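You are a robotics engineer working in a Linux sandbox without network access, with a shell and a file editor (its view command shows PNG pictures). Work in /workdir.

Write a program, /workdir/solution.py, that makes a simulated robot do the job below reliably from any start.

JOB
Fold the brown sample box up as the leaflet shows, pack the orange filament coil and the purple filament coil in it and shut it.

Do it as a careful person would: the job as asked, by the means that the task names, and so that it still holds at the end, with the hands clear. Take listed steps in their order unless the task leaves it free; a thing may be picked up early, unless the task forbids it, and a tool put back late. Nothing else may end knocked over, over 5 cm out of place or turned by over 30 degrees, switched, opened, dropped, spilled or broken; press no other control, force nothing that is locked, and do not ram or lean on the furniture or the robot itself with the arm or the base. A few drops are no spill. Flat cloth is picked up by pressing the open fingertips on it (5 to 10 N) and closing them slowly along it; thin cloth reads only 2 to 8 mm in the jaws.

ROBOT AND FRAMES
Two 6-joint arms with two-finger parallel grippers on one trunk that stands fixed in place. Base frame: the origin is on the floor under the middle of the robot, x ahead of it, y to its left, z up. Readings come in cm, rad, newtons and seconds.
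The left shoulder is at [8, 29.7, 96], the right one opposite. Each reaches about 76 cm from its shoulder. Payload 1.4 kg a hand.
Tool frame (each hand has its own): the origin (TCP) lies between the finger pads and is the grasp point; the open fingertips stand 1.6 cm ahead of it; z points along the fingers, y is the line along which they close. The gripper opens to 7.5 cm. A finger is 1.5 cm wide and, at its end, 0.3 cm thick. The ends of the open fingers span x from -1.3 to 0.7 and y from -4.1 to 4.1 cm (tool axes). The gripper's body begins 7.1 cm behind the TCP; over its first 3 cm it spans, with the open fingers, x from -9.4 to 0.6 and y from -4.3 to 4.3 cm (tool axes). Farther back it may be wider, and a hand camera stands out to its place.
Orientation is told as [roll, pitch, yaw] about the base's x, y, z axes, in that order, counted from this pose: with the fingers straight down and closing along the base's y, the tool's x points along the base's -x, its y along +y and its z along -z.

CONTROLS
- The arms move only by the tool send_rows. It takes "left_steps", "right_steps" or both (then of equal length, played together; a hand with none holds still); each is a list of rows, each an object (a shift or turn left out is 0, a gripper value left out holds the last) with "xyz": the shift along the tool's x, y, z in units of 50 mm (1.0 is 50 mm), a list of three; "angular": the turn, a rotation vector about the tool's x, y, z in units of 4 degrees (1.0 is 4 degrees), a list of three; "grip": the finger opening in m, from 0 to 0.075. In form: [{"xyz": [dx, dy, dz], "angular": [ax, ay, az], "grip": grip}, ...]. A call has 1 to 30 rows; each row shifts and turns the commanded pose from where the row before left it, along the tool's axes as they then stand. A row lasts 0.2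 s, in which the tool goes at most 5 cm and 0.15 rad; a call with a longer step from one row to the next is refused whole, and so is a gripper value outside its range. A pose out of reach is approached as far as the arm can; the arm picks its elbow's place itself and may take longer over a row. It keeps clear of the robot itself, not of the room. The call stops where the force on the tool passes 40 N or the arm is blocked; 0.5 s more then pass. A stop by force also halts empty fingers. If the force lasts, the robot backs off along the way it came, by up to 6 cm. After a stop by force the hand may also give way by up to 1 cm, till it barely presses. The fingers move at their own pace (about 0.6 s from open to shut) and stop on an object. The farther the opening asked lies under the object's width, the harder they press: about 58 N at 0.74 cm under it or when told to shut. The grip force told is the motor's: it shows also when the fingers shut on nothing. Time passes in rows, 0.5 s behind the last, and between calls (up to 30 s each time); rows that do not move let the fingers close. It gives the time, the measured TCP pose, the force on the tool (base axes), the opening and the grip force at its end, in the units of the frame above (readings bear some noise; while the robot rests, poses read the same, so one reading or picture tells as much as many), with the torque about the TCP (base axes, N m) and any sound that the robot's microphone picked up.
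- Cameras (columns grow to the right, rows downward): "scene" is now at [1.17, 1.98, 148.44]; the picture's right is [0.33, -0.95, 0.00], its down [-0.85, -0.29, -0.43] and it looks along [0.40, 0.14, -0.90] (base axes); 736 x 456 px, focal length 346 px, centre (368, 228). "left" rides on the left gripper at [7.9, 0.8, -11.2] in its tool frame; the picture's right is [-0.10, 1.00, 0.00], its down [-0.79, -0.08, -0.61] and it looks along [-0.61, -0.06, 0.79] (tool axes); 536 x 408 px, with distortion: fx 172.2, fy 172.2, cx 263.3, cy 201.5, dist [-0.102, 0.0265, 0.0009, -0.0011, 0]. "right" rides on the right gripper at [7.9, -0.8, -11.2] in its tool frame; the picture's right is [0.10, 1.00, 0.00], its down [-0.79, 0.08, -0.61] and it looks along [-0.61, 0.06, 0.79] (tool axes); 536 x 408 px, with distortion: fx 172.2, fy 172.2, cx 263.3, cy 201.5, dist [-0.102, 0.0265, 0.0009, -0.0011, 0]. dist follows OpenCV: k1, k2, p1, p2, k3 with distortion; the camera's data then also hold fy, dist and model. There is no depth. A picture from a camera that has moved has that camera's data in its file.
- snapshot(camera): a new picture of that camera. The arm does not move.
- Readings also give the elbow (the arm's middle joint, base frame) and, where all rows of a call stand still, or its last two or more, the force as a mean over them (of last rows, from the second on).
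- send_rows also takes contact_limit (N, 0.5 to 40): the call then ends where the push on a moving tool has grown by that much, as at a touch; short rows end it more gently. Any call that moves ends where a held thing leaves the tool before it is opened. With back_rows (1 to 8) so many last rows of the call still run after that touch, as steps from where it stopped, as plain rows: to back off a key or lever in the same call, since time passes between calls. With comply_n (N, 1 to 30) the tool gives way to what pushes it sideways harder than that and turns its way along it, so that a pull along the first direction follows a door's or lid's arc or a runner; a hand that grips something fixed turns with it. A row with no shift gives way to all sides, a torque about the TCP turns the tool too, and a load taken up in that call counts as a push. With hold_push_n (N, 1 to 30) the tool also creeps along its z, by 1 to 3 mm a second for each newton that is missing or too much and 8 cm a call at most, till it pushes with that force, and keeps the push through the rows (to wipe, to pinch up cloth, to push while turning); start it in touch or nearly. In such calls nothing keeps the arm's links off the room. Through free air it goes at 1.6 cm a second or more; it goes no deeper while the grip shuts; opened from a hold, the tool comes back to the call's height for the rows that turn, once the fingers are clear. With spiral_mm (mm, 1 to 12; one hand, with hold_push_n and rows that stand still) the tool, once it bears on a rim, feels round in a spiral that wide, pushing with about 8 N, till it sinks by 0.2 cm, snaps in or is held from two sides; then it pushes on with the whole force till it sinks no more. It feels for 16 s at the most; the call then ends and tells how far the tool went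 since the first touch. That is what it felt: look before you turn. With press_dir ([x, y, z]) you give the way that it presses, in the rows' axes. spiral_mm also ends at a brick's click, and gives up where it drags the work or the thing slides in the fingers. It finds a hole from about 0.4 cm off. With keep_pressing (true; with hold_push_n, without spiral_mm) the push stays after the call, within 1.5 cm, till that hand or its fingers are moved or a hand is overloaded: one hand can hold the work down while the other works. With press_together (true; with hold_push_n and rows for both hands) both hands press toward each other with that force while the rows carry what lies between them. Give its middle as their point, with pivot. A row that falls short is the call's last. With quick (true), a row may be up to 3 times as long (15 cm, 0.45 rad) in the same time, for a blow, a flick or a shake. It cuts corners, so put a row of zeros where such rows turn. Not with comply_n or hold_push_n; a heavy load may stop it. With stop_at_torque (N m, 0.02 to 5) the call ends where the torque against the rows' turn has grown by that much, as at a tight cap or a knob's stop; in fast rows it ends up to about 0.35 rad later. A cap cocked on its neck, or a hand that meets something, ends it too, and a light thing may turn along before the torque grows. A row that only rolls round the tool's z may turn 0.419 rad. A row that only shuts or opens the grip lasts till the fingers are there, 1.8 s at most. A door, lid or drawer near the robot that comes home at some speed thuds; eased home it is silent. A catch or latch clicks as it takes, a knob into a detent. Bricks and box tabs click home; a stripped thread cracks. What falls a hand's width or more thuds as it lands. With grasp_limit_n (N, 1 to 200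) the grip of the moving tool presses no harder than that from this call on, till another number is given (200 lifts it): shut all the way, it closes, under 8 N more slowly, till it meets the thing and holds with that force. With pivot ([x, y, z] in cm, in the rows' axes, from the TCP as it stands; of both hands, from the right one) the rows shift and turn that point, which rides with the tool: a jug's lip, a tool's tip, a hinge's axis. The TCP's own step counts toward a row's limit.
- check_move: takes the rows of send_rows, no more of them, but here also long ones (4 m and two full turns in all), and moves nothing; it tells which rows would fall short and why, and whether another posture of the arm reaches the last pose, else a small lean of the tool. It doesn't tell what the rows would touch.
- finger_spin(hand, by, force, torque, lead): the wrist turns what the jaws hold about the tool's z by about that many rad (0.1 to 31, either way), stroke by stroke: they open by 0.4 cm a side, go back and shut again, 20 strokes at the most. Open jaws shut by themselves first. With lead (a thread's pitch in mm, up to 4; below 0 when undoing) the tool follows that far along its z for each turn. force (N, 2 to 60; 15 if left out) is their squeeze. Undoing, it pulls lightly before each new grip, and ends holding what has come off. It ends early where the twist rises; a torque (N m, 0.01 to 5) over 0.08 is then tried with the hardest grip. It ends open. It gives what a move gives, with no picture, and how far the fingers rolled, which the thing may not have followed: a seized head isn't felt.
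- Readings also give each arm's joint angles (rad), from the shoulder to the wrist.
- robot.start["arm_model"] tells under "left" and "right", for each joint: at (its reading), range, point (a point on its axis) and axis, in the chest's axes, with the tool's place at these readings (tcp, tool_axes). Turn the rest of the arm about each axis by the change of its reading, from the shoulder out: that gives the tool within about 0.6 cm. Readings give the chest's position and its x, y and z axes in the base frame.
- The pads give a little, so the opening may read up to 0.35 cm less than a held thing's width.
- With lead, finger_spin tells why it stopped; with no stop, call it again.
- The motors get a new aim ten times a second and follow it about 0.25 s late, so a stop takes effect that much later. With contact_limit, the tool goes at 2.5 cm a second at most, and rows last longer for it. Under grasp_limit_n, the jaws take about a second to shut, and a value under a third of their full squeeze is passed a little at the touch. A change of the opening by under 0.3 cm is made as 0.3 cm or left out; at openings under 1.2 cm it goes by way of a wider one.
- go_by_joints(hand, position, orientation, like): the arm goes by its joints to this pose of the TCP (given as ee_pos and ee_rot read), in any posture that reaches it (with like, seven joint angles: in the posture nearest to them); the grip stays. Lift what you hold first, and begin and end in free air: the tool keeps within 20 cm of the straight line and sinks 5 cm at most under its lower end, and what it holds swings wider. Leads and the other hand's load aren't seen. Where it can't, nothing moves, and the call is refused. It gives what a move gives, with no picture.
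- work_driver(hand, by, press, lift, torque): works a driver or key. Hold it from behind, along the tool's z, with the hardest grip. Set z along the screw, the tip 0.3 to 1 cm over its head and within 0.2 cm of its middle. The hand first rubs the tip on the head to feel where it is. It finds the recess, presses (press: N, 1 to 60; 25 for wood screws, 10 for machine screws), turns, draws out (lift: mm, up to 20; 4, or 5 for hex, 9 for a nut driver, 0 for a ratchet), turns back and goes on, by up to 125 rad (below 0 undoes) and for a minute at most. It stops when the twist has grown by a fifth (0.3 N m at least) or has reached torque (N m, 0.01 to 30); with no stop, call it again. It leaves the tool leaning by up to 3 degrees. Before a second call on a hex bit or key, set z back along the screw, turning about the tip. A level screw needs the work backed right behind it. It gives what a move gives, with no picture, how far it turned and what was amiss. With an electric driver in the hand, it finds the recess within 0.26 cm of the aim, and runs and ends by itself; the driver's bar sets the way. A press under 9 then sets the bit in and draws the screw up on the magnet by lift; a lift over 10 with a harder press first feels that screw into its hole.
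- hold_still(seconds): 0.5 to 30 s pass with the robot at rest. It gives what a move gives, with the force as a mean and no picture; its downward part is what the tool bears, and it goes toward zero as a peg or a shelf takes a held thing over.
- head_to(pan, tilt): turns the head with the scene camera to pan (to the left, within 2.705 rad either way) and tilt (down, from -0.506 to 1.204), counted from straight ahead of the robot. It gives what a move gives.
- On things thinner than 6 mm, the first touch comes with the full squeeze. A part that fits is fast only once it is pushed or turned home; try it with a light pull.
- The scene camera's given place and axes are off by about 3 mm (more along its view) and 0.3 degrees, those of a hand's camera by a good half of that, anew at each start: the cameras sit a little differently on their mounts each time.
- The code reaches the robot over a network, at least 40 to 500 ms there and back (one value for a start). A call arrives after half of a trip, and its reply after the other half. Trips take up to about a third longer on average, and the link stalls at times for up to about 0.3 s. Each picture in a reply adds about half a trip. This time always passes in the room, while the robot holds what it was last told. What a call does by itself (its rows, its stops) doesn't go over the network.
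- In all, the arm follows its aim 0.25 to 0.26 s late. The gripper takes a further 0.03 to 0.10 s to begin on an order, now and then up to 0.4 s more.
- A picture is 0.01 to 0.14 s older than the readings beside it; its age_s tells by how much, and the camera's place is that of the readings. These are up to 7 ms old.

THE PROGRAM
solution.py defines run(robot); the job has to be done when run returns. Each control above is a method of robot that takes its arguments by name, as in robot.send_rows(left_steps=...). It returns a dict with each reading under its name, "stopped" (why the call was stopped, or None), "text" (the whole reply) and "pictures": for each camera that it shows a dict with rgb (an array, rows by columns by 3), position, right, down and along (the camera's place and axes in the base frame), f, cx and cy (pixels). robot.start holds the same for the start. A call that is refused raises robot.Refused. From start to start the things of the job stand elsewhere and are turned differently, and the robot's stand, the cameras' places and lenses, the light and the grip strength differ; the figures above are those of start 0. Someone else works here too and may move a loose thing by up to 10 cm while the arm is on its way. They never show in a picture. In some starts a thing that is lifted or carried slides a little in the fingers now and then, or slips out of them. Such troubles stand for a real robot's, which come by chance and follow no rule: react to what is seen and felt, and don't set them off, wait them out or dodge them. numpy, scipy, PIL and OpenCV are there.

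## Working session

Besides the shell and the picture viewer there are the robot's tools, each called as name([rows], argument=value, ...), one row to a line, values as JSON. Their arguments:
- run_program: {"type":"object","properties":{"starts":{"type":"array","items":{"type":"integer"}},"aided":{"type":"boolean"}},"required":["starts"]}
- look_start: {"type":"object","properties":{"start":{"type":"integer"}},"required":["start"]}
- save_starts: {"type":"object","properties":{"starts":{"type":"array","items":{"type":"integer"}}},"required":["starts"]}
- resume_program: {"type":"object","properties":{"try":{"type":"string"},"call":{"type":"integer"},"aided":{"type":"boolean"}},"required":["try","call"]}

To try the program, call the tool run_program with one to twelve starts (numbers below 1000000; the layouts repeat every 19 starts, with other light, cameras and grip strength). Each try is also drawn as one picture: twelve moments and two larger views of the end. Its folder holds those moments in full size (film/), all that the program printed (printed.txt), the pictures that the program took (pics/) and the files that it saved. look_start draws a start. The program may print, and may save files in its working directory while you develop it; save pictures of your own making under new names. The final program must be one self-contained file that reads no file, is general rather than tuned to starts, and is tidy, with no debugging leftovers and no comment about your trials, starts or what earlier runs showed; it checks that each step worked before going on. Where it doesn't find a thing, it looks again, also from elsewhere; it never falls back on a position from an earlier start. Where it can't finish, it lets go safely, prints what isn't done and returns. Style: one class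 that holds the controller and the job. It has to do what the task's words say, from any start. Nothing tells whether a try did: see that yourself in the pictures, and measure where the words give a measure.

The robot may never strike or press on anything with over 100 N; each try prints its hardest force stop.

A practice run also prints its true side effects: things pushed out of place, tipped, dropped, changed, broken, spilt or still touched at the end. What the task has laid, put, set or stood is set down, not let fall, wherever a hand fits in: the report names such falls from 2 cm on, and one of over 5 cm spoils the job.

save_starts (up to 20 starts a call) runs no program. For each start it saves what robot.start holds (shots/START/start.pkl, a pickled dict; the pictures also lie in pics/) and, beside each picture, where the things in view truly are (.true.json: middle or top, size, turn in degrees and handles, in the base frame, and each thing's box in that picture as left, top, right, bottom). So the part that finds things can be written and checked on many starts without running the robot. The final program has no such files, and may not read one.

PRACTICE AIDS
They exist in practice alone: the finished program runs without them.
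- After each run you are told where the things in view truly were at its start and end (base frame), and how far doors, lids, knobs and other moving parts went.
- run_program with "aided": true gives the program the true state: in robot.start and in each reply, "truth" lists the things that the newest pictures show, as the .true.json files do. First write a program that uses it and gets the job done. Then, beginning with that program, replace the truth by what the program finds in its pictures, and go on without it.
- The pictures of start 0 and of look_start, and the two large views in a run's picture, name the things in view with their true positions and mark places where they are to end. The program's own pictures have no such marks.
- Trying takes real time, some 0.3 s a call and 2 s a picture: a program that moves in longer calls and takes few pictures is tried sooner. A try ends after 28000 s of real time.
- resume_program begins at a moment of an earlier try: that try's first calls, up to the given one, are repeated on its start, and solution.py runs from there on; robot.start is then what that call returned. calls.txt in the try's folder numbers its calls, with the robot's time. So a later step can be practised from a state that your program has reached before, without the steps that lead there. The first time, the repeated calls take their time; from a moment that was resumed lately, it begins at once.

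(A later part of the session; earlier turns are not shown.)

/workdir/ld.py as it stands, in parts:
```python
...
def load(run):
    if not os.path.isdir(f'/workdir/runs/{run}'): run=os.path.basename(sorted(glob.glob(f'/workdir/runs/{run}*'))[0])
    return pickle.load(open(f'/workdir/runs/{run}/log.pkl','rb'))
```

```bash
cd /workdir; cat src/b_ctrl.py; sed -n 1,125p src/a_head.py
```

```text
class BoxPacker:
    def __init__(self, robot):
        self.robot = robot
        self.now = robot.start
        self.arms = {hand: arm_of(robot.start, hand) for hand in HANDS}
        self.state = np.zeros(SIZE)
        spread = np.zeros(SIZE)
        for hand in HANDS:
            spread[ERRORS[hand]] = [0.025, 0.025, 0.025, 0.05, 0.05, 0.05, 0.5, 0.5, 0.3, 0.12, 0.12, 0.12]
        spread[HEAD] = [0.25, 0.25, 0.35, 0.004, 0.004, 0.004]
        self.cov = np.diag(spread ** 2)
        self.sent = {hand: self.read_pose(hand) for hand in HANDS}
        self.aim = {hand: self.joints(hand) for hand in HANDS}
        self.lead = {hand: np.zeros(6) for hand in HANDS}
        self.grip = {hand: 7.5 for hand in HANDS}
        self.push = {hand: np.zeros(3) for hand in HANDS}
        self.bias = {hand: np.zeros(6) for hand in HANDS}
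        self.unsure = {hand: True for hand in HANDS}

    # ---- arms ----

    def joints(self, hand):
        return np.array(self.now[hand + "_joint angles"])[JOINTS]

    def read_pose(self, hand):
        return (np.array(self.now[hand + "_ee_pos"], float),
                Rotation.from_euler("xyz", self.now[hand + "_ee_rot"]).as_matrix() @ DOWN)

    def true_chain(self, hand, joints, state=None):
        """forward() for these readings, with the arm's estimated errors."""
        errors = (self.state if state is None else state)[ERRORS[hand]]
        tcp, tool, points, axes = forward(self.arms[hand], joints + errors[:6] + sag(self.arms[hand], joints))
        return tcp + errors[6:9], tool, points + errors[6:9], axes

    def pose(self, hand):
        return self.true_chain(hand, self.joints(hand))[:2]

    def aimed(self, hand):
        return self.true_chain(hand, self.aim[hand])[:2]

    def solve(self, hand, position, rotation, joints=None):
        """The readings at which the tool truly has this pose, and by how much it is missed."""
        arm, errors = self.arms[hand], self.state[ERRORS[hand]]
        joints = self.aim[hand] if joints is None else joints
        offset = errors[:6] + sag(arm, joints)
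        low, high = arm.limits[:, 0] + 0.05, arm.limits[:, 1] - 0.05
        low[2] = 0.42
        joints, miss = inverse(arm, position - errors[6:9], rotation, joints + offset, low + offset, high + offset)
        return joints - offset, miss

    def plan(self, hand, waypoints, usual):
        """The rows along straight lines through the waypoints."""
        (position, rotation), joints = self.aimed(hand), self.aim[hand]
        grip, push, rows = self.grip[hand], self.push[hand], []
        for goal in waypoints:
            twist = rotvec(goal.rotation @ rotation.T)
            goal_grip = grip if goal.grip is None else goal.grip
            step = goal.step or usual
            count = int(max(1, np.ceil(max(np.linalg.norm(goal.position - position) / step,
                                           np.linalg.norm(twist) / min(0.11, 0.07 * step),
                                           np.linalg.norm(goal.push - push) / 4, abs(goal_grip - grip) / 2.0))))
            count = 1 if step > 50 else count
            for part in np.arange(1, count + 1) / count:
                joints, miss = self.solve(hand, position + part * (goal.position - position),
                                          turn(part * twist) @ rotation, joints)
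                rows.append(Row(joints, grip + part * (goal_grip - grip), push + part * (goal.push - push), goal.aside, miss))
            position, rotation, grip, push = goal.position, goal.rotation, goal_grip, goal.push
        return rows

    def command(self, hand, row):
        """The pose to command for a row: the soft joints are led by their friction and by the wanted push."""
        arm = self.arms[hand]
        tcp, tool, points, axes = forward(arm, row.joints)
        slope = jacobian(tcp + tool @ [0, row.aside, TIP], points, axes)[:3]
        bias = row.push @ slope / JOINT_STIFFNESS
        bias *= MOST_LEAD / max(np.linalg.norm(slope @ bias), MOST_LEAD)
        self.lead[hand] = np.clip(self.lead[hand] + (row.joints + bias - self.aim[hand] - self.bias[hand]) / 0.008, -1, 1)
        self.aim[hand], self.bias[hand], self.grip[hand], self.push[hand] = row.joints, bias, row.grip, row.push
        joints = np.clip(row.joints + bias + self.lead[hand] * JOINT_FRICTION, *(arm.limits + [0.01, -0.01]).T)
        return forward(arm, joints)[:2]

    def subdivided(self, targets):
        """The commanded poses and grips, with more put between those that are too far apart for one row."""
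        poses, dense = dict(self.sent), []
        for target in targets:
            moves = {hand: (position - poses[hand][0], rotvec(poses[hand][1].T @ rotation))
                     for hand, (position, rotation, _) in target.items()}
            count = int(max(max(np.linalg.norm(shift) / 4.9, np.linalg.norm(twist) / 0.147)
                            for shift, twist in moves.values())) + 1
            dense += [{hand: (poses[hand][0] + part * shift, poses[hand][1] @ turn(part * twist), target[hand][2])
                       for hand, (shift, twist) in moves.items()} for part in np.arange(1, count + 1) / count]
            poses.update(dense[-1])
        return dense

    def send(self, targets, **options):
        """One call of send_rows."""
        rows = {hand + "_steps": [] for hand in targets[0]}
        for target in targets:
            for hand, (position, rotation, grip) in target.items():
                before, axes = self.sent[hand]
                rows[hand + "_steps"].append({"xyz": ((position - before) @ axes / 5).tolist(),
                                              "angular": (np.degrees(rotvec(axes.T @ rotation)) / 4).tolist(),
                                              "grip": float(np.clip(grip / 100, 0, 0.075))})
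                self.sent[hand] = (position, rotation)
        self.now = self.robot.send_rows(**rows, **options)

    def play(self, plans, sliding=False, **options):
        """Send the planned rows; with sliding, card is meant to slide in the jaws, and that halts nothing."""
        targets = [{hand: (*self.command(hand, rows[min(index, len(rows) - 1)]), self.grip[hand])
                    for hand, rows in plans.items()} for index in range(max(map(len, plans.values())))]
        while targets:
            targets = self.subdivided(targets)
            batch, targets = targets[:30], targets[30:]
            meant = {hand: (*self.sent[hand], self.grip[hand]) for hand in HANDS}
            self.send(batch, **options)
            stopped, short = self.now["stopped"], re.search(r"as far as the arm can: rows? (\d+)", self.now["text"])
            if stopped:
                self.sent = {hand: self.read_pose(hand) for hand in HANDS}
                self.unsure = {hand: True for hand in HANDS}
            elif short:
                self.sent.update({hand: batch[int(short[1]) - 1][hand][:2] for hand in plans})
                self.unsure.update({hand: True for hand in plans})
            if stopped and sliding and "left the tool" in stopped:
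                row = int(re.search(r"stopped in row (\d+)", self.now["text"])[1])
                pressing = {hand: meant[hand] for hand in HANDS if self.push[hand].any()}
                targets = [{**pressing, **target} for target in batch[min(row, len(batch) - 1):] + targets]
            elif stopped or short:
                for hand in HANDS if stopped else plans:
                    self.aim[hand] = self.joints(hand)
                    self.lead[hand], self.bias[hand], self.push[hand] = np.zeros(6), np.zeros(6), np.zeros(3)
                    self.grip[hand] = min(self.now[hand + "_finger_gap"], 7.5) if hand in plans else self.grip[hand]
                raise Halted(stopped or "out of reach")

    def anchor(self, hand):
        """In free air: command the present pose anew, so that the commanded pose is known again."""
        position, rotation = self.read_pose(hand)
        self.now = self.robot.go_by_joints(hand=hand, position=position.tolist(), orientation=self.now[hand + "_ee_rot"],
                                           like=self.now[hand + "_joint angles"])
        self.sent[hand], self.aim[hand], self.unsure[hand] = (position, rotation), self.joints(hand), False
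        self.lead[hand], self.bias[hand], self.push[hand] = np.zeros(6), np.zeros(6), np.zeros(3)

    def move(self, step=2.5, left=None, right=None, **options):
        self.play({hand: self.plan(hand, points, step) for hand, points in zip(HANDS, (left, right)) if points}, **options)

    def swing(self, **goals):
        """Go through free air by the joints."""
        plans, ends = {}, {}
        for hand, goal in goals.items():
            if self.unsure[hand]:
                self.anchor(hand)
            ends[hand] = self.solve(hand, goal.position, goal.rotation)
        count = int(max(np.abs(joints - self.aim[hand]).max() for hand, (joints, _) in ends.items()) / 0.08) + 2
        for hand, (joints, miss) in ends.items():
            grip = self.grip[hand] if goals[hand].grip is None else goals[hand].grip
            plans[hand] = [Row(self.aim[hand] + part * (joints - self.aim[hand]), grip, np.zeros(3), 0.0, miss)
                           for part in np.arange(1, count + 1) / count]
        self.play(plans)

    def back_off(self, hand, grip):
        """After a halt: open so wide and go up into free air."""
        for _ in range(3):
            position, rotation = self.aimed(hand)
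            rise = np.array([0, 0, max(TABLE + 12 - position[2], 1.5)])
            with suppress(Halted):
                self.move(**{hand: [Waypoint(position + part * rise, rotation, grip, np.zeros(3), 0.0, 1.5)
                                    for part in (0.05, 0.1, 1)]})
                break
        self.anchor(hand)

    # ---- the box frame ----

    def point(self, u, v, w):
        return yawed(self.state[2]) @ [u, v, w] + [self.state[0], self.state[1], TABLE]

    def local(self, point):
        return (point - self.point(0, 0, 0)) @ yawed(self.state[2])

    def at(self, tip, rotation, grip=None, aside=0.0, push=(0, 0, 0), step=None):
        """The waypoint that puts the fingertips (or a point aside of them along the tool's y) at a place on the box."""
        rotation = yawed(self.state[2]) @ rotation
        return Waypoint(self.point(*tip) - rotation @ [0, aside, TIP], rotation, grip, yawed(self.state[2]) @ push,
                        aside, step)

    @staticmethod
    def above(x, y, height, rotation, grip=None, step=None):
        """The waypoint that puts the fingertips so high over a place on the table."""
        return Waypoint([x, y, TABLE + height] - rotation[:, 2] * TIP, rotation, grip, np.zeros(3), 0.0, step)

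    def tip(self, hand, aside=0.0):
        position, rotation = self.pose(hand)
        return self.local(position + rotation @ [0, aside, TIP])

    def fold(self, name):
        return self.state[FOLDS.start + NAMES.index(name)]

    def expect(self, name, angle, spread):
        index = FOLDS.start + NAMES.index(name)
        self.cov[index, :] = self.cov[:, index] = 0
        self.state[index], self.cov[index, index] = angle, spread ** 2

    def loosen(self, shift, yaw):
        self.cov[BOX, BOX] += np.diag([shift, shift, yaw]) ** 2

    # ---- seeing ----

    def picture(self, name):
        return camera_of(self.robot.snapshot(camera=name)["pictures"][name])

    def corrected(self, name, camera, state):
        """The camera where it truly is by this state, and how its shift and turn depend on the state.

        Six more entries behind the state hold what the arm's errors do not explain in this one picture."""
        slope = np.hstack([np.zeros((6, SIZE)), np.eye(6)])
        position, axes = camera.position, camera.axes
        if name in HANDS:
            read_tcp, read_tool = forward(self.arms[name], self.joints(name))[:2]
            tcp, tool, points, joint_axes = self.true_chain(name, self.joints(name), state)
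            position = tcp + tool @ ((position - read_tcp) @ read_tool + state[ERRORS[name]][9:])
            axes = tool @ read_tool.T @ axes
            slope[:, ERRORS[name]] = np.hstack([jacobian(position, points, joint_axes),
                                                np.vstack([np.hstack([np.eye(3), tool]), np.zeros((3, 6))])])
        else:
            position, axes = position + state[HEAD][:3], turn(state[HEAD][3:]) @ axes
            slope[:, HEAD] = np.eye(6)
        moved = {"position": position + state[SIZE:SIZE + 3], "axes": turn(state[SIZE + 3:]) @ axes}
        return SimpleNamespace(**{**vars(camera), **moved}), slope

    def track(self, name, camera, slack=1):
        """Fit the box's edges to a picture and update the estimate; gives the share of edges that were found."""
        features = colour_features(camera.rgb)
        prior = np.r_[self.state, np.zeros(6)]
        cov = np.diag(np.r_[np.zeros(SIZE), np.repeat([0.12 * slack, 0.006 * slack] if name in HANDS else [0.02, 0.0003], 3) ** 2] + 1e-8)
        cov[:SIZE, :SIZE] += self.cov
        information = np.linalg.inv(cov)
        state = prior.copy()
        spreads = np.sqrt(np.diag(cov)[FOLDS])

        def look(reach, panels=None):
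            view, slope = self.corrected(name, camera, state)
            edges = edge_profiles(view, features, state, reach, panels)
            if edges is not None:
                edges.slope = edges.by_camera @ slope
                edges.slope[:, :FOLDS.stop] += edges.by_state
            return edges

        sure = ~(CARRIED & (spreads > 4)).any(1)
        edges = look(1, sure)
        if edges is not None:
            rigid = cov.copy()
            rigid[FOLDS, :] = rigid[:, FOLDS] = 0
            doubt = np.sqrt(np.percentile(np.einsum("ni,ij,nj->n", edges.slope, rigid, edges.slope), 75))
            if doubt > 2:
                state += self.best_guess(look(min(int(3 * doubt) + 3, 45), sure), rigid)
        for index in np.flatnonzero(spreads > 4):
            sure = ~(CARRIED & (spreads > 4) & (np.arange(len(NAMES)) > index)).any(1)
            angles = state[FOLDS.start + index] + np.arange(-9 * spreads[index], 4.01 * spreads[index], 2.5)
            scores = []
            for angle in angles[angles > -4]:
                state[FOLDS.start + index] = angle
                edges = look(2, CARRIED[:, index] & sure)
                found = 0 if edges is None else (np.minimum(edges.response.max(1), 0.7) - 0.3)[edges.response.any(1)].sum()
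                scores.append(found - min(0.15 * ((angle - prior[FOLDS.start + index]) / spreads[index]) ** 2, 1.2))
            state[FOLDS.start + index] = angles[angles > -4][np.argmax(scores)]
        for reach in (8, 5, 4, 3, 3):
            edges = look(reach)
            if edges is None:
                return 0.0
            response = np.maximum(edges.response - 0.12 - (reach > 5) * np.median(edges.response, 1, keepdims=True), 0)
            step = np.zeros(len(state))
            for width in reach / np.array([2, 2, 3]):
                expected = edges.slope @ step
                peak = (response * np.exp(-(edges.offsets - expected[:, None]) ** 2 / (2 * max(width, 1.5) ** 2))).argmax(1)
                near = response ** 4 * (np.abs(edges.offsets - edges.offsets[peak][:, None]) < 1.6)
                offset = near @ edges.offsets / (near.sum(1) + 1e-12)
                weight = np.minimum(response[np.arange(len(peak)), peak] / 0.2, 1)
                weight = weight / (1 + ((offset - expected) / max(width / 2, 0.7)) ** 2)
                total = edges.slope.T @ (edges.slope * weight[:, None]) / 4 + information
                step = np.linalg.solve(total, edges.slope.T @ (weight * offset) / 4 - information @ (state - prior))
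            state += step
        counted = edges.response.any(1)
        self.found = dict(zip(NAMES, np.bincount(edges.panel, weight > 0.4, len(NAMES))))
        self.fit = (self.corrected(name, camera, state)[0], state, edges, offset, weight)
        share = (weight > 0.4).sum() / (counted.sum() + 20)
        if share > 0.4:
            self.state, self.cov = state[:SIZE], np.linalg.inv(total)[:SIZE, :SIZE]
        return share

    @staticmethod
    def best_guess(edges, cov):
        """The step within a wide uncertainty that lays most edges on something like them."""
        random = np.random.default_rng(0)
        values, vectors = np.linalg.eigh(cov)
        root = vectors * np.sqrt(np.maximum(values, 0))
        _, strengths, directions = np.linalg.svd(edges.slope @ root, full_matrices=False)
        basis = root @ directions[:6].T
        slope = edges.slope @ basis
        strengths = np.maximum(strengths[:basis.shape[1]] / np.sqrt(len(slope)), 1e-3)
        response = np.maximum(np.minimum(edges.response, 0.7) - np.median(edges.response, 1, keepdims=True), 0)
        guesses = random.normal(size=(6000, basis.shape[1])) * 1.3
        for blur, keep in ((4, 150), (3, 60), (2, 20), (1, 5), (0.7, 1)):
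            smooth = cv2.GaussianBlur(response, (0, 0), sigmaX=2 * blur, sigmaY=1e-3) * np.sqrt(blur + 1)
            index = np.rint((guesses @ slope.T - edges.offsets[0]) * 2).astype(int).clip(0, len(edges.offsets) - 1)
            score = smooth[np.arange(len(slope)), index].sum(1) - 0.3 * (guesses ** 2).sum(1)
            best = guesses[np.argsort(-score)[:keep]]
            guesses = np.repeat(best, 3000 // keep, 0)
            guesses = np.vstack([best, guesses + random.normal(size=guesses.shape) * np.minimum(0.5 * blur / strengths, 0.5)])
        return basis @ best[0]

    def see(self, name):
        return self.track(name, self.picture(name))
"""Fold a flat mailer box, pack two filament coils in it and shut it.

Lengths are in cm. The box frame has its origin on the table under the middle of the box's floor:
u runs towards the far side wall, v towards the lid, w up. Side -1 is near the robot, side +1 far.
"""
import re
from collections import namedtuple
from contextlib import suppress
from types import SimpleNamespace

import cv2
import numpy as np
from scipy.spatial.transform import Rotation

TABLE = 74.0
CARD = 0.3
TIP = 1.6  # the fingertips stand this far ahead of the TCP
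HANDS = ("left", "right")
DOWN = np.diag([-1.0, 1.0, -1.0])
JOINTS = [0, 1, 3, 4, 5, 6]
FINGERS = np.array([(x, side * (0.3 + 0.28 * back), -back)  # corners of the shut fingers' end, from their tips
                    for back in (0, 1.3) for x in (0.7, -0.8 - 0.6 * back) for side in (-1, 1)])


def unit(vector):
    vector = np.asarray(vector, float)
    return vector / np.maximum(np.linalg.norm(vector, axis=-1, keepdims=True), 1e-9)


def turn(rotvec):
    """The rotation matrix of a rotation vector."""
    return cv2.Rodrigues(np.asarray(rotvec, float))[0]


def rotvec(matrix):
    return Rotation.from_matrix(matrix).as_rotvec()


def about(axis, degrees):
    return turn(unit(axis) * np.radians(degrees))


def yawed(degrees):
    return about([0, 0, 1], degrees)


def polar(radius, degrees):
    return radius * np.array([np.cos(np.radians(degrees)), np.sin(np.radians(degrees))])


def steps(start, end, most):
    """Evenly spaced values after start up to end, at most so far apart."""
    return np.linspace(start, end, int(abs(end - start) / most) + 2)[1:]


def nearest_rotation(matrix):
    left, _, right = np.linalg.svd(np.asarray(matrix, float))
    return left @ right


def box_panels():
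    """name: (parent, a point on the crease, the crease's axis, outline), all on the flat blank."""
    def mirrored(half):
        return half + [(-u, v) for u, v in reversed(half)]

    panels = {
        "floor": (None, (0, 0), (1, 0), mirrored([(7.65, -8.15), (7.65, 8.15)])),
        "front": ("floor", (0, -8.15), (-1, 0), mirrored([(7.65, -13.96), (7.65, -8.15)])),
        "top": ("front", (0, -13.96), (-1, 0), mirrored([(7.35, -14.64), (7.35, -13.96)])),
        "inner": ("top", (0, -14.64), (-1, 0), mirrored([(7.15, -20.25), (7.3, -14.64)])),
        "back": ("floor", (0, 8.15), (1, 0), mirrored([(7.65, 8.15), (7.65, 13.97)])),
        "lid": ("back", (0, 13.97), (1, 0), mirrored([(7.2, 13.97), (7.2, 29.29)])),
        "flap": ("lid", (0, 29.29), (1, 0), mirrored([(6.75, 29.29), (5.6, 34.3)])),
    }
    side = [(7.65, -7.82), (13.45, -7.82), (13.45, 7.82), (7.65, 7.82)]
    ear = [(7.95, 7.82), (13.25, 7.82), (13.25, 12.1), (12.2, 13.72), (7.95, 13.72)]
    wing = [(7.2, 14.55), (8.2, 14.7), (9.3, 15.4), (10.9, 17.4), (12.2, 19.9), (12.2, 26.6), (7.2, 28.6)]
    for s in (-1, 1):
        panels["side", s] = ("floor", (7.65 * s, 0), (0, -s), [(s * u, v) for u, v in side])
        panels["wing", s] = ("lid", (7.2 * s, 0), (0, -s), [(s * u, v) for u, v in wing])
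        for end in (-1, 1):
            panels["ear", s, end] = (("side", s), (0, 7.82 * end), (end, 0), [(s * u, end * v) for u, v in ear])
    return panels


PANELS = box_panels()


def panel_frames(folds):
    """name: (rotation, shift) that carry a point of the flat blank's mid-plane into the box frame."""
    frames = {None: (np.eye(3), np.array([0, 0, CARD / 2]))}
    for name, (parent, point, axis, _) in PANELS.items():
        rotation, shift = frames[parent]
        fold = about([*axis, 0], folds.get(name, 0.0))
        point = np.array([*point, 0.0])
        frames[name] = (rotation @ fold, shift + rotation @ (point - fold @ point))
    return frames


def panel_sides(name):
    """The start, end and outward normal of each side of a panel's outline."""
    corners = np.array(PANELS[name][3], float)
    ends = np.roll(corners, -1, 0)
    normals = unit((ends - corners)[:, ::-1])  * [1, -1]
    normals *= np.sign(((corners - corners.mean(0)) * normals).sum(1))[:, None]
    return corners, ends, normals


def edge_samples(spacing):
    """Points along cut edges and creases: panel, point, direction, outward normal, is a crease."""
    def on_crease(name, point):
        _, origin, axis, outline = PANELS[name]
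        off = np.subtract(outline + [point], origin)
        across, along = off @ [axis[1], -axis[0]], off @ axis
        hinged = along[:-1][np.abs(across[:-1]) < 0.01]
        return name != "floor" and abs(across[-1]) < 0.01 and hinged.min() < along[-1] < hinged.max()

    found = []
    for index, name in enumerate(PANELS):
        children = [child for child in PANELS if PANELS[child][0] == name]
        for start, end, normal in zip(*panel_sides(name)):
            length = np.linalg.norm(end - start)
            count = int(length / spacing)
            for part in (np.arange(count) + 0.5) / max(count, 1):
                point = start + part * (end - start)
```

```bash
cd /workdir; grep -n "def lock_front" -A45 c_job_049.py | head -90; grep -n "def on_inner" -A32 c_job_049.py; cat exp_039.py
```

```text
318:    def lock_front(self):
319-        shut = polar(CARD, 55)
320-        self.swing(right=self.straddle((-20, 9), shut))
321-        self.move(right=[self.straddle((-17, 1.3), shut), self.straddle((-12.6, 1.5), shut, step=0.8)]
322-                  + [self.on_front(angle, 3.9, shut, force) for angle, force in ((35, 2), (55, 3), (72, 4), (88, 4))])
323-        self.now = self.robot.hold_still(seconds=1)
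324-        self.move(right=[self.straddle((-13.5, 3.2), shut), self.straddle((-13.5, 3.2), polar(7.5, 58))])
325-        self.move(right=[self.on_front(angle, 4.4, polar(7.5, roll), force) for angle, roll, force in ((50, 55, 1), (70, 52, 3), (90, 45, 4))])
326-        for outer, inner, push in ((4.5, 7.3, (4, 0)), (4.4, 6, (2, -6)), (4, 5, (1, -9)), (3.6, 4, (0, -9)), (2.6, 2.6, (0, -9))):
327-            self.move(right=[self.straddle((-8.3, outer), (3.1, inner - outer), None, push, 0.4)], sliding=True)
328-        self.move(right=[self.straddle((-8.3, 1), (gap, 0), None, (0, -8), 0.4) for gap in (2.6, 2.2, 1.8, 1.4, 1)], sliding=True)
329-        self.move(right=[self.straddle((-8.3, 1), (1, 0), 0, (0, -8))] * 3, sliding=True, grasp_limit_n=12)
330-        self.now = self.robot.hold_still(seconds=1)
331-        self.p(self.now['right_finger_gap'], self.now['right_grip_force'], self.truth_text())
332-        self.move(right=[self.straddle((-9.3, 1.5), (3, 0))], grasp_limit_n=200)
333-        self.move(right=[self.straddle((-9.3, 9), (3, 0))])
334-
335-    # ---- the back wall and the lid ----
336-
337-    def on_flap(self, back, roll, radius, grip, step=None):
338-        """The jaws across the flap while the back wall and the lid stand at this angle."""
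339-        out, up = polar(21.14, back) + polar(radius, 90 + roll)
340-        return self.at((0, 8.15 + out, CARD / 2 + up), lean(0, 90, roll) @ about([0, 1, 0], -15), grip, step=step)
341-
342-    def behind_lid(self, radius, angle, roll, step=None):
343-        out, up = polar(radius, angle)
344-        return self.at((0, 8.15 + out, CARD / 2 + up), lean(0, -90, roll) @ about([0, 1, 0], -15), 0, step=step)
345-
346-    def raise_back(self):
347-        start = self.fold("flap") - 90
348-        self.swing(left=self.on_flap(0, start, 9, 4.5))
349-        self.see("left")
350-        self.hold_floor("right")
351-        start = self.fold("flap") - 90
352-        self.move(left=[self.on_flap(0, start, 6.5, 4.5), self.on_flap(0, start, 3, 4.5, 1.2), self.on_flap(0, start, 3, 0.3),
353-                        self.on_flap(0, start, 3, 0)])
354-        self.move(left=[self.on_flap(a, min(start + a, start + 0.75 * a + 3), 3, 0, 99) for a in steps(0, 55, 3)])
355-        self.now = self.robot.hold_still(seconds=1)
356-        self.move(left=[self.on_flap(a, start + 0.75 * a + 3, 3, 0, 99) for a in steps(55, 27, 4)]
357-                  + [self.on_flap(26, start + 24, 3, 4.5), self.on_flap(26, start + 24, 8, 4.5), self.on_flap(35, 0, 12, 4.5)])
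358-        self.expect("back", 26, 5)
359-        self.expect("lid", 0, 2)
360-        self.expect("flap", self.fold("flap"), 5)
361-        self.see("left")
362-        back = self.fold("back")
363-        self.move(left=[self.behind_lid(29, back + 8, 20), self.behind_lid(26, back - 9, 50), self.behind_lid(19, back - 8, 50)])
291:    def on_inner(self, front, roll, radius, grip, lift=0.0, step=None):
292-        """The jaws across the inner wall, which stands on the front wall's end and leans by roll towards the lid."""
293-        out, up = polar(5.81, front) + polar(0.68, front + self.fold("top")) + polar(radius, 90 + roll)
294-        return self.at((-1, -8.15 - out, CARD / 2 + up), lean(0, -90, roll) @ about([0, 1, 0], -12), grip,
295-                       0.0, (0, 0, lift), step)
296-
297-    def lift_front(self):
298-        """Lift the front wall by the inner wall, so that it stays up a little."""
299-        start = self.fold("top") + self.fold("inner") - 90
300-        self.move(right=[self.on_inner(0, start, 7.5, 4.5), self.on_inner(0, start, 3.6, 4.5, step=1.2),
301-                         self.on_inner(0, start, 3.6, 0.3), self.on_inner(0, start, 3.6, 0)])
302-        self.tips('clamped','right')
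303-        self.move(right=[self.on_inner(a, np.interp(a, [0, 56], [start, 18]), 3.6, 0, 3, 99) for a in steps(0, 56, 4)])
304-        self.now = self.robot.hold_still(seconds=1.5)
305-        self.move(right=[self.on_inner(a, np.interp(a, [28, 56], [3, 16]), 3.6, 0, 0, 99) for a in steps(56, 28, 6)]
306-                  + [self.on_inner(27, 3, 3.6, 4.5), self.on_inner(27, 3, 8, 4.5)])
307-
308-    def straddle(self, outer, span, grip=None, push=(0, 0), step=None):
309-        """One fingertip outside the front wall at (v, w), the other so far from it towards the lid and up."""
310-        gap = np.hypot(*span)
311-        rotation = lean(0, 90, np.degrees(np.arctan2(span[1], span[0]))) @ about([0, 1, 0], -10)
312-        return self.at((0, *outer), rotation, gap if grip is None else grip, -gap / 2, (0, *push), step)._replace(aside=0.0)
313-
314-    def on_front(self, angle, radius, span, force):
315-        outer = [-8.15, CARD / 2] + polar(radius, 180 - angle) + polar(CARD / 2, 270 - angle)
316-        return self.straddle(outer, span, None, polar(force, 90 - angle), 0.6)
317-
318-    def lock_front(self):
319-        shut = polar(CARD, 55)
320-        self.swing(right=self.straddle((-20, 9), shut))
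321-        self.move(right=[self.straddle((-17, 1.3), shut), self.straddle((-12.6, 1.5), shut, step=0.8)]
322-                  + [self.on_front(angle, 3.9, shut, force) for angle, force in ((35, 2), (55, 3), (72, 4), (88, 4))])
323-        self.now = self.robot.hold_still(seconds=1)
RESUME=('033_start31',148)
def experiment(d):
    s=d; U=0
    def straddle(outer, span, grip=None, push=(0, 0), step=None, pitch=-10):
        gap = np.hypot(*span)
        point = s.at((U, *outer), lean(0, 90, np.degrees(np.arctan2(span[1], span[0])))@about([0,1,0],pitch),
                        gap if grip is None else grip, -gap / 2, (0, *push), step)
        return point._replace(aside=0.0)
    def two(outer,inner,push): return straddle(outer,np.subtract(inner,outer),None,push,0.4)
    def ears(v,w,gap,press=0,step=None): return s.at((0,v,w),lean(-90,-90,22),gap,0,(0,-0.05*press,-press),step)
    def wall(a,r=4.4): return np.array([-8.15,.15])+polar(r,180-a)+polar(.15,270-a)
    s.move(right=[straddle((-17, 1.3), polar(0.3, 55))])
    s.move(right=[straddle(outer, polar(gap, 55), None, (push, 0), 0.8) for outer, gap, push in (((-12.6, 1.5), 0.3, 1), ((-11.5, 2.5), 0.3, 2), ((-10.0, 3.4), 0.3, 2), ((-8.6, 3.6), 0.3, 4))])
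    s.now=s.robot.hold_still(seconds=1)
    s.move(right=[straddle((-13.5, 3), polar(0.3, 55)),straddle((-13.5, 3), polar(7.5, 55))])
    s.leave_floor('left')
    s.swing(left=ears(8.3,10,7.5)); s.see('left')
    s.move(left=[ears(8.3,7.2,7.5),ears(8.3,6.2,7.5,0,.5),ears(8.2,6.2,7.5,6,.5)])
    s.move(left=[ears(7.7,6.0,6.8,10,.2),ears(7.3,5.7,6.3,14,.2)],sliding=True)
    s.move(left=[ears(7.2,5.6,6.2,18,.2)],sliding=True); s.p(s.truth_text())
    for a,roll,push in ((50,55,1),(70,52,3),(90,45,4)):
        s.move(right=[straddle(wall(a), polar(7.5, roll), None, polar(push,90-a), 0.6)]); s.tips('w','right')
    if s.T['back']['now']>15: return
    for o,i,push in (((-8.3,4.5),(-5.2,7.3),(4,0)),((-8.3,4.4),(-5.2,6.0),(2,-6)),((-8.3,4.0),(-5.2,5.0),(1,-10)),((-8.3,3.6),(-5.2,4.0),(0,-12)),
                     ((-8.3,3.0),(-5.2,3.0),(0,-12)),((-8.3,2.5),(-5.6,2.5),(0,-14)),((-8.3,2.1),(-6.2,2.1),(0,-14)),((-8.3,1.7),(-6.8,1.7),(0,-14)),((-8.3,1.4),(-7.3,1.4),(0,-14))):
        s.move(right=[two(o,i,push)], sliding=True); s.tips('f','right')
    s.move(right=[straddle((-8.35, 1.2), (1, 0), 0, (0, -18))]*3, sliding=True, grasp_limit_n=12)
    s.now=s.robot.hold_still(seconds=1); s.p(s.truth_text())
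    s.move(right=[straddle((-9.0, 2.3), (3, 0))], grasp_limit_n=200)
    s.move(right=[straddle((-9.0, 9), (3, 0))])
    s.move(left=[ears(7,5.7,5.8),ears(7,10,5.8)])
```

```bash
cd /workdir; ls shots; cat lay.py | head -40; python3 - <<'E'
import json,glob
for n in range(19):
    names={}
    for f in sorted(glob.glob(f'shots/{n}/pics/*.true.json')):
        d=json.load(open(f)); d=d if isinstance(d,list) else d.get('things',d)
        for t in d:
            if not t['name'].startswith('brown') and 'coil' not in t['name']: names[t['name']]=t.get('centre') or t.get('top')
    print(n,names)
E
```

```text
0
1
10
11
12
13
14
15
16
17
18
2
3
4
5
6
7
8
9
import json,glob,numpy as np
for n in range(19):
    T={}
    for f in glob.glob(f'shots/{n}/pics/*.true.json'):
        j=json.load(open(f)); j=j if isinstance(j,list) else j.get('things',j)
        for t in j: T[t['name']]=t
    g=lambda k: (np.round(T[k]['centre'][:2]).astype(int).tolist() if k in T else None)
    print(n,'box',g('brown sample box'),T.get('brown sample box',{}).get('yaw'),'or',g('orange filament coil'),'pu',g('purple filament coil'),'leaf',g('leaflet'),T.get('leaflet',{}).get('yaw'))
print(T.get('leaflet'),T['orange filament coil'])
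0 {}
1 {}
2 {}
3 {}
4 {}
5 {'third computer': [26.5, 76.0, 82.6]}
6 {}
7 {}
8 {'third computer': [26.5, 76.0, 82.6]}
9 {}
10 {}
11 {}
12 {}
13 {}
14 {}
15 {}
16 {}
17 {}
18 {}
```

```bash
cd /workdir; sed -n 125,311p src/a_head.py
```

```text
                point = start + part * (end - start)
                if not any(on_crease(child, point) for child in children):
                    found.append((index, [*point, 0], [*unit(end - start), 0], [*normal, 0], on_crease(name, point)))
    return [np.array(column) for column in zip(*found)]


SIDES = {name: panel_sides(name) for name in PANELS}
SAMPLES = edge_samples(0.9)
NAMES = list(PANELS)
CARRIED = np.eye(len(NAMES), dtype=bool)  # [panel, crease]: folding that crease moves that panel
for _index, _name in enumerate(NAMES[1:], 1):
    CARRIED[_index] |= CARRIED[NAMES.index(PANELS[_name][0])]

# The estimate: the box's x, y and yaw, the folds (degrees), and for each arm its errors
# (six joint zeros in rad, the base's shift, the camera's shift on its mount), then the head camera's shift and turn.
BOX = slice(0, 3)
FOLDS = slice(3, 3 + len(NAMES))
ERRORS = {"left": slice(FOLDS.stop, FOLDS.stop + 12), "right": slice(FOLDS.stop + 12, FOLDS.stop + 24)}
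HEAD = slice(FOLDS.stop + 24, FOLDS.stop + 30)
SIZE = HEAD.stop
JOINT_FRICTION = np.array([0.006, 0.020, 0.016, 0.032, 0.016, 0.019])  # rad that a joint trails its command
JOINT_STIFFNESS = np.array([8000, 8000, 8000, 760, 760, 760])  # N cm per rad
MOST_LEAD = 13  # a command farther than this from the tool counts as a blocked arm
Waypoint = namedtuple("Waypoint", "position rotation grip push aside step")
Row = namedtuple("Row", "joints grip push aside miss")

# Where the left hand works on the panels that it raises from the table: a point on the crease, the bearing
# away from it, the panel's width, the tool's yaw, and how far the tool may roll there.
Crease = namedtuple("Crease", "place bearing width yaw roll")
CREASES = {"flap": Crease((0, 29.29), 90, 5.0, 0, 60), "inner": Crease((-2, -14.55), -90, 5.7, 0, 45),
           **{("side", s): Crease((7.65 * s, 3), 90 - 90 * s, 5.8, -90, 55) for s in (-1, 1)},
           **{("wing", s): Crease((7.2 * s, 23), 90 - 90 * s, 5.0, -90, 60) for s in (-1, 1)}}


def camera_of(picture):
    axes = nearest_rotation(np.array([picture["right"], picture["down"], picture["along"]]).T)
    return SimpleNamespace(position=np.array(picture["position"], float), axes=axes, f=picture["f"],
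                           centre=np.array([picture["cx"], picture["cy"]]), rgb=picture["rgb"],
                           dist=np.array(picture.get("dist", np.zeros(5)), float))


def project(camera, points):
    local = (points - camera.position) @ camera.axes
    depth = np.maximum(local[..., 2], 1e-3)
    x, y = local[..., 0] / depth, local[..., 1] / depth
    r2 = np.minimum(x * x + y * y, 20)
    k1, k2, p1, p2, k3 = camera.dist
    gain = 1 + r2 * (k1 + r2 * (k2 + r2 * k3))
    return camera.centre + camera.f * np.stack([x * gain + 2 * p1 * x * y + p2 * (r2 + 2 * x * x),
                                                y * gain + 2 * p2 * x * y + p1 * (r2 + 2 * y * y)], -1)


def colour_features(rgb):
    """Brightness, redness and greenness on a log scale, so that the light's strength drops out."""
    log = np.log(cv2.GaussianBlur(rgb.astype(np.float32), (0, 0), 0.6) + 12)
    red, green, blue = cv2.split(log)
    return cv2.merge([(red + green + blue) / 3, 2 * (red - blue), 3 * green - 1.5 * (red + blue)])


def placed_panels(state):
    """Rotation and shift of every panel in the base frame."""
    frames = panel_frames(dict(zip(NAMES, state[FOLDS])))
    yaw = yawed(state[2])
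    return (np.array([yaw @ frames[name][0] for name in NAMES]),
            np.array([yaw @ frames[name][1] + [state[0], state[1], TABLE] for name in NAMES]))


def edge_profiles(camera, features, state, reach, panels=None):
    """For each edge sample in view: how much the picture looks like that edge, reach pixels to either side."""
    rotations, shifts = placed_panels(state)
    chosen = slice(None) if panels is None else panels[SAMPLES[0]]
    panel, point, along, outward, crease = (column[chosen] for column in SAMPLES)
    point, along, outward = (np.einsum("nij,nj->ni", rotations[panel], v) for v in (point, along, outward))
    point += shifts[panel]
    view = unit(camera.position - point)
    distance = np.linalg.norm(camera.position - point, axis=1)
    seen = view @ camera.axes[:, 2] < -0.3
    for index, name in enumerate(NAMES):
        start, eye = (point - shifts[index]) @ rotations[index], (camera.position - shifts[index]) @ rotations[index]
        part = start[:, 2] / (start[:, 2] - eye[2] + 1e-9)
        hit = start[:, :2] + part[:, None] * (eye[:2] - start[:, :2])
        corners, _, normals = SIDES[name]
        inside = ((hit[:, None] - corners) * normals).sum(2).max(1) < 0.3
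        seen &= ~(inside & (np.abs(start[:, 2]) > 0.2) & (part > 0) & (part < 1) & (panel != index))
    face = rotations[panel][:, :, 2]
    rim = point + face * np.sign((face * view).sum(1))[:, None] * CARD / 2
    point = np.where((((outward * view).sum(1) > 0) & ~crease)[:, None], point, rim)
    pixel = project(camera, point)
    seen &= (pixel > 5).all(1) & (pixel < np.array(features.shape[1::-1]) - 5).all(1)
    if seen.sum() < 3:
        return None
    panel, point, along, outward, crease, rim, pixel, distance = (
        v[seen] for v in (panel, point, along, outward, crease, rim, pixel, distance))
    tangent = unit(project(camera, point + 0.1 * along) - pixel)
    normal = tangent[:, ::-1] * [1, -1]
    normal *= np.sign(((project(camera, point + 0.1 * outward) - pixel) * normal).sum(1) + 1e-9)[:, None]
    thickness = np.abs(((project(camera, rim) - pixel) * normal).sum(1))
    scale = np.clip(0.13 * camera.f / distance, 0.75, 2.0)
    offsets = np.arange(-reach, reach + 0.01, 0.5)
    smear = (np.linspace(-2.4, 2.4, 5) * scale[:, None])[:, None, :, None] * tangent[:, None, None]

    def colours(aside):
        grid = pixel[:, None, None] + (offsets + aside[:, None])[:, :, None, None] * normal[:, None, None] + smear
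        taken = cv2.remap(features, grid.reshape(len(pixel), -1, 2).astype(np.float32), None, cv2.INTER_LINEAR,
                          borderMode=cv2.BORDER_REPLICATE)
        return taken.reshape(len(pixel), len(offsets), 5, 3).mean(2)

    inner, middle, outer = (colours(k * (thickness + 1.5 * scale)) for k in (-1, 0, 1))
    before, after = colours(-3 * scale)[..., 0], colours(3 * scale)[..., 0]
    cut = np.linalg.norm(inner - outer, axis=2) + 2 * np.maximum(np.minimum(inner, outer) - middle, 0)[..., 0]
    groove = 2.5 * np.maximum((before + after) / 2 - middle[..., 0] - np.abs(before - after) / 4, 0)
    flat = crease & (np.abs(state[FOLDS])[panel] < 20)
    response = np.sqrt(np.where(flat[:, None], groove, cut)) * ((inner[..., 1] > 0.25) & (outer[..., 1] > 0.15))
    slope = np.stack([((project(camera, point + 0.01 * e) - pixel) * normal).sum(1) / 0.01 for e in np.eye(3)], 1)
    hinges = [(shifts[i] + rotations[i] @ [*PANELS[name][1], 0], rotations[i] @ [*PANELS[name][2], 0])
              for i, name in enumerate(NAMES)]
    by_state = np.zeros((len(pixel), FOLDS.stop))
    by_state[:, :2] = slope[:, :2]
    by_state[:, 2] = np.radians(np.cross(point - [state[0], state[1], 0], slope)[:, 2])
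    for index, (origin, axis) in enumerate(hinges[1:], 1):
        by_state[:, FOLDS.start + index] = np.radians(np.cross(point - origin, slope) @ axis) * CARRIED[panel, index]
    by_camera = -np.hstack([slope, np.cross(point - camera.position, slope)])
    return SimpleNamespace(panel=panel, pixel=pixel, normal=normal, offsets=offsets, response=response,
                           by_state=by_state, by_camera=by_camera)


def arm_of(start, hand):
    model, chest = start["arm_model"][hand], np.array(start["chest position"])
    return SimpleNamespace(at=np.array(model["at"])[JOINTS], limits=np.array(model["range"])[JOINTS],
                           points=np.array(model["point"])[JOINTS] + chest, axes=unit(np.array(model["axis"])[JOINTS]),
                           tcp=np.array(model["tcp"]) + chest, tool=nearest_rotation(np.array(model["tool_axes"]).T))


def forward(arm, joints):
    """The TCP, the tool's axes, and a point on and the direction of each joint's axis."""
    rotation, shift, points, axes = np.eye(3), np.zeros(3), [], []
    for point, axis, angle in zip(arm.points, arm.axes, joints - arm.at):
        points.append(rotation @ point + shift)
        axes.append(rotation @ axis)
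        rotation = rotation @ turn(axis * angle)
        shift = points[-1] - rotation @ point
    return rotation @ arm.tcp + shift, rotation @ arm.tool, np.array(points), np.array(axes)


def jacobian(point, points, axes):
    arms = point - points
    return np.vstack([(axes[:, [1, 2, 0]] * arms[:, [2, 0, 1]] - axes[:, [2, 0, 1]] * arms[:, [1, 2, 0]]).T, axes.T])


def inverse(arm, position, rotation, joints, low, high):
    """Joint angles between low and high for a pose, and by how much (cm) they miss it."""
    weights = np.array([1, 1, 1, 12, 12, 12])
    for _ in range(40):
        tcp, tool, points, axes = forward(arm, joints)
        error = np.r_[position - tcp, cv2.Rodrigues(rotation @ tool.T)[0][:, 0]] * weights
        if error @ error < 1e-4:
            break
        slope = jacobian(tcp, points, axes) * weights[:, None]
        step = np.linalg.solve(slope.T @ slope + 0.5 * np.eye(6), slope.T @ error)
        stuck = ((joints <= low) & (step < 0)) | ((joints >= high) & (step > 0))
        if stuck.any():
            slope[:, stuck] = 0
            step = np.linalg.solve(slope.T @ slope + 0.5 * np.eye(6), slope.T @ error)
        if np.abs(step).max() < 2e-4:
            break
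        joints = np.clip(joints + step * min(1, 0.4 / np.abs(step).max()), low, high)
    return joints, np.linalg.norm(error)


def sag(arm, joints):
    """How far the hand's weight bends the wrist joints beyond their readings."""
    _, tool, points, axes = forward(arm, joints)
    moment = np.cross(points[5] - points, [0, 0, -1.0]) + np.cross(2.2 * tool[:, 2], [0, 0, -1.0])
    return (moment * axes).sum(1) * [0, 0, 0, 0.0025, 0.0025, 0]


def lean(yaw, towards=0.0, tilt=0.0):
    """The upright tool turned by yaw (0: its camera on the -u side), its fingers then tilted towards a bearing."""
    return yawed(towards) @ about([0, -1, 0], tilt) @ yawed(yaw - towards) @ DOWN


class Halted(Exception):
    """A move ended before its last row."""


class Stuck(Exception):
    """The job cannot go on."""
```

```bash
cd /workdir; cat mont.py; python3 - <<'E'
import cv2,numpy as np,pickle
ims=[]
for n in range(19):
    s=pickle.load(open(f'shots/{n}/start.pkl','rb')); im=s['pictures']['scene']['rgb'][...,::-1].copy()
    cv2.putText(im,str(n),(10,40),0,1.4,(0,0,255),3); ims.append(cv2.resize(im,None,fx=.55,fy=.55,interpolation=cv2.INTER_AREA))
ims.append(ims[0]*0)
cv2.imwrite('v/all.png',np.vstack([np.hstack(ims[i:i+4]) for i in range(0,20,4)]))
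E
```

```text
import sys,cv2,numpy as np
# mont.py out cols scale files...
out,cols,sc=sys.argv[1],int(sys.argv[2]),float(sys.argv[3])
ims=[]
for f in sys.argv[4:]:
    im=cv2.imread(f)
    im=cv2.resize(im,None,fx=sc,fy=sc,interpolation=cv2.INTER_CUBIC if sc>1 else cv2.INTER_AREA)
    cv2.putText(im,f.split('/')[-1][:-4],(4,16),0,.55,(0,255,255),2); ims.append(im)
H=max(i.shape[0] for i in ims);W=max(i.shape[1] for i in ims)
ims=[cv2.copyMakeBorder(i,0,H-i.shape[0],0,W-i.shape[1],0) for i in ims]
while len(ims)%cols: ims.append(np.zeros_like(ims[0]))
cv2.imwrite(out,np.vstack([np.hstack(ims[i:i+cols]) for i in range(0,len(ims),cols)]))
```

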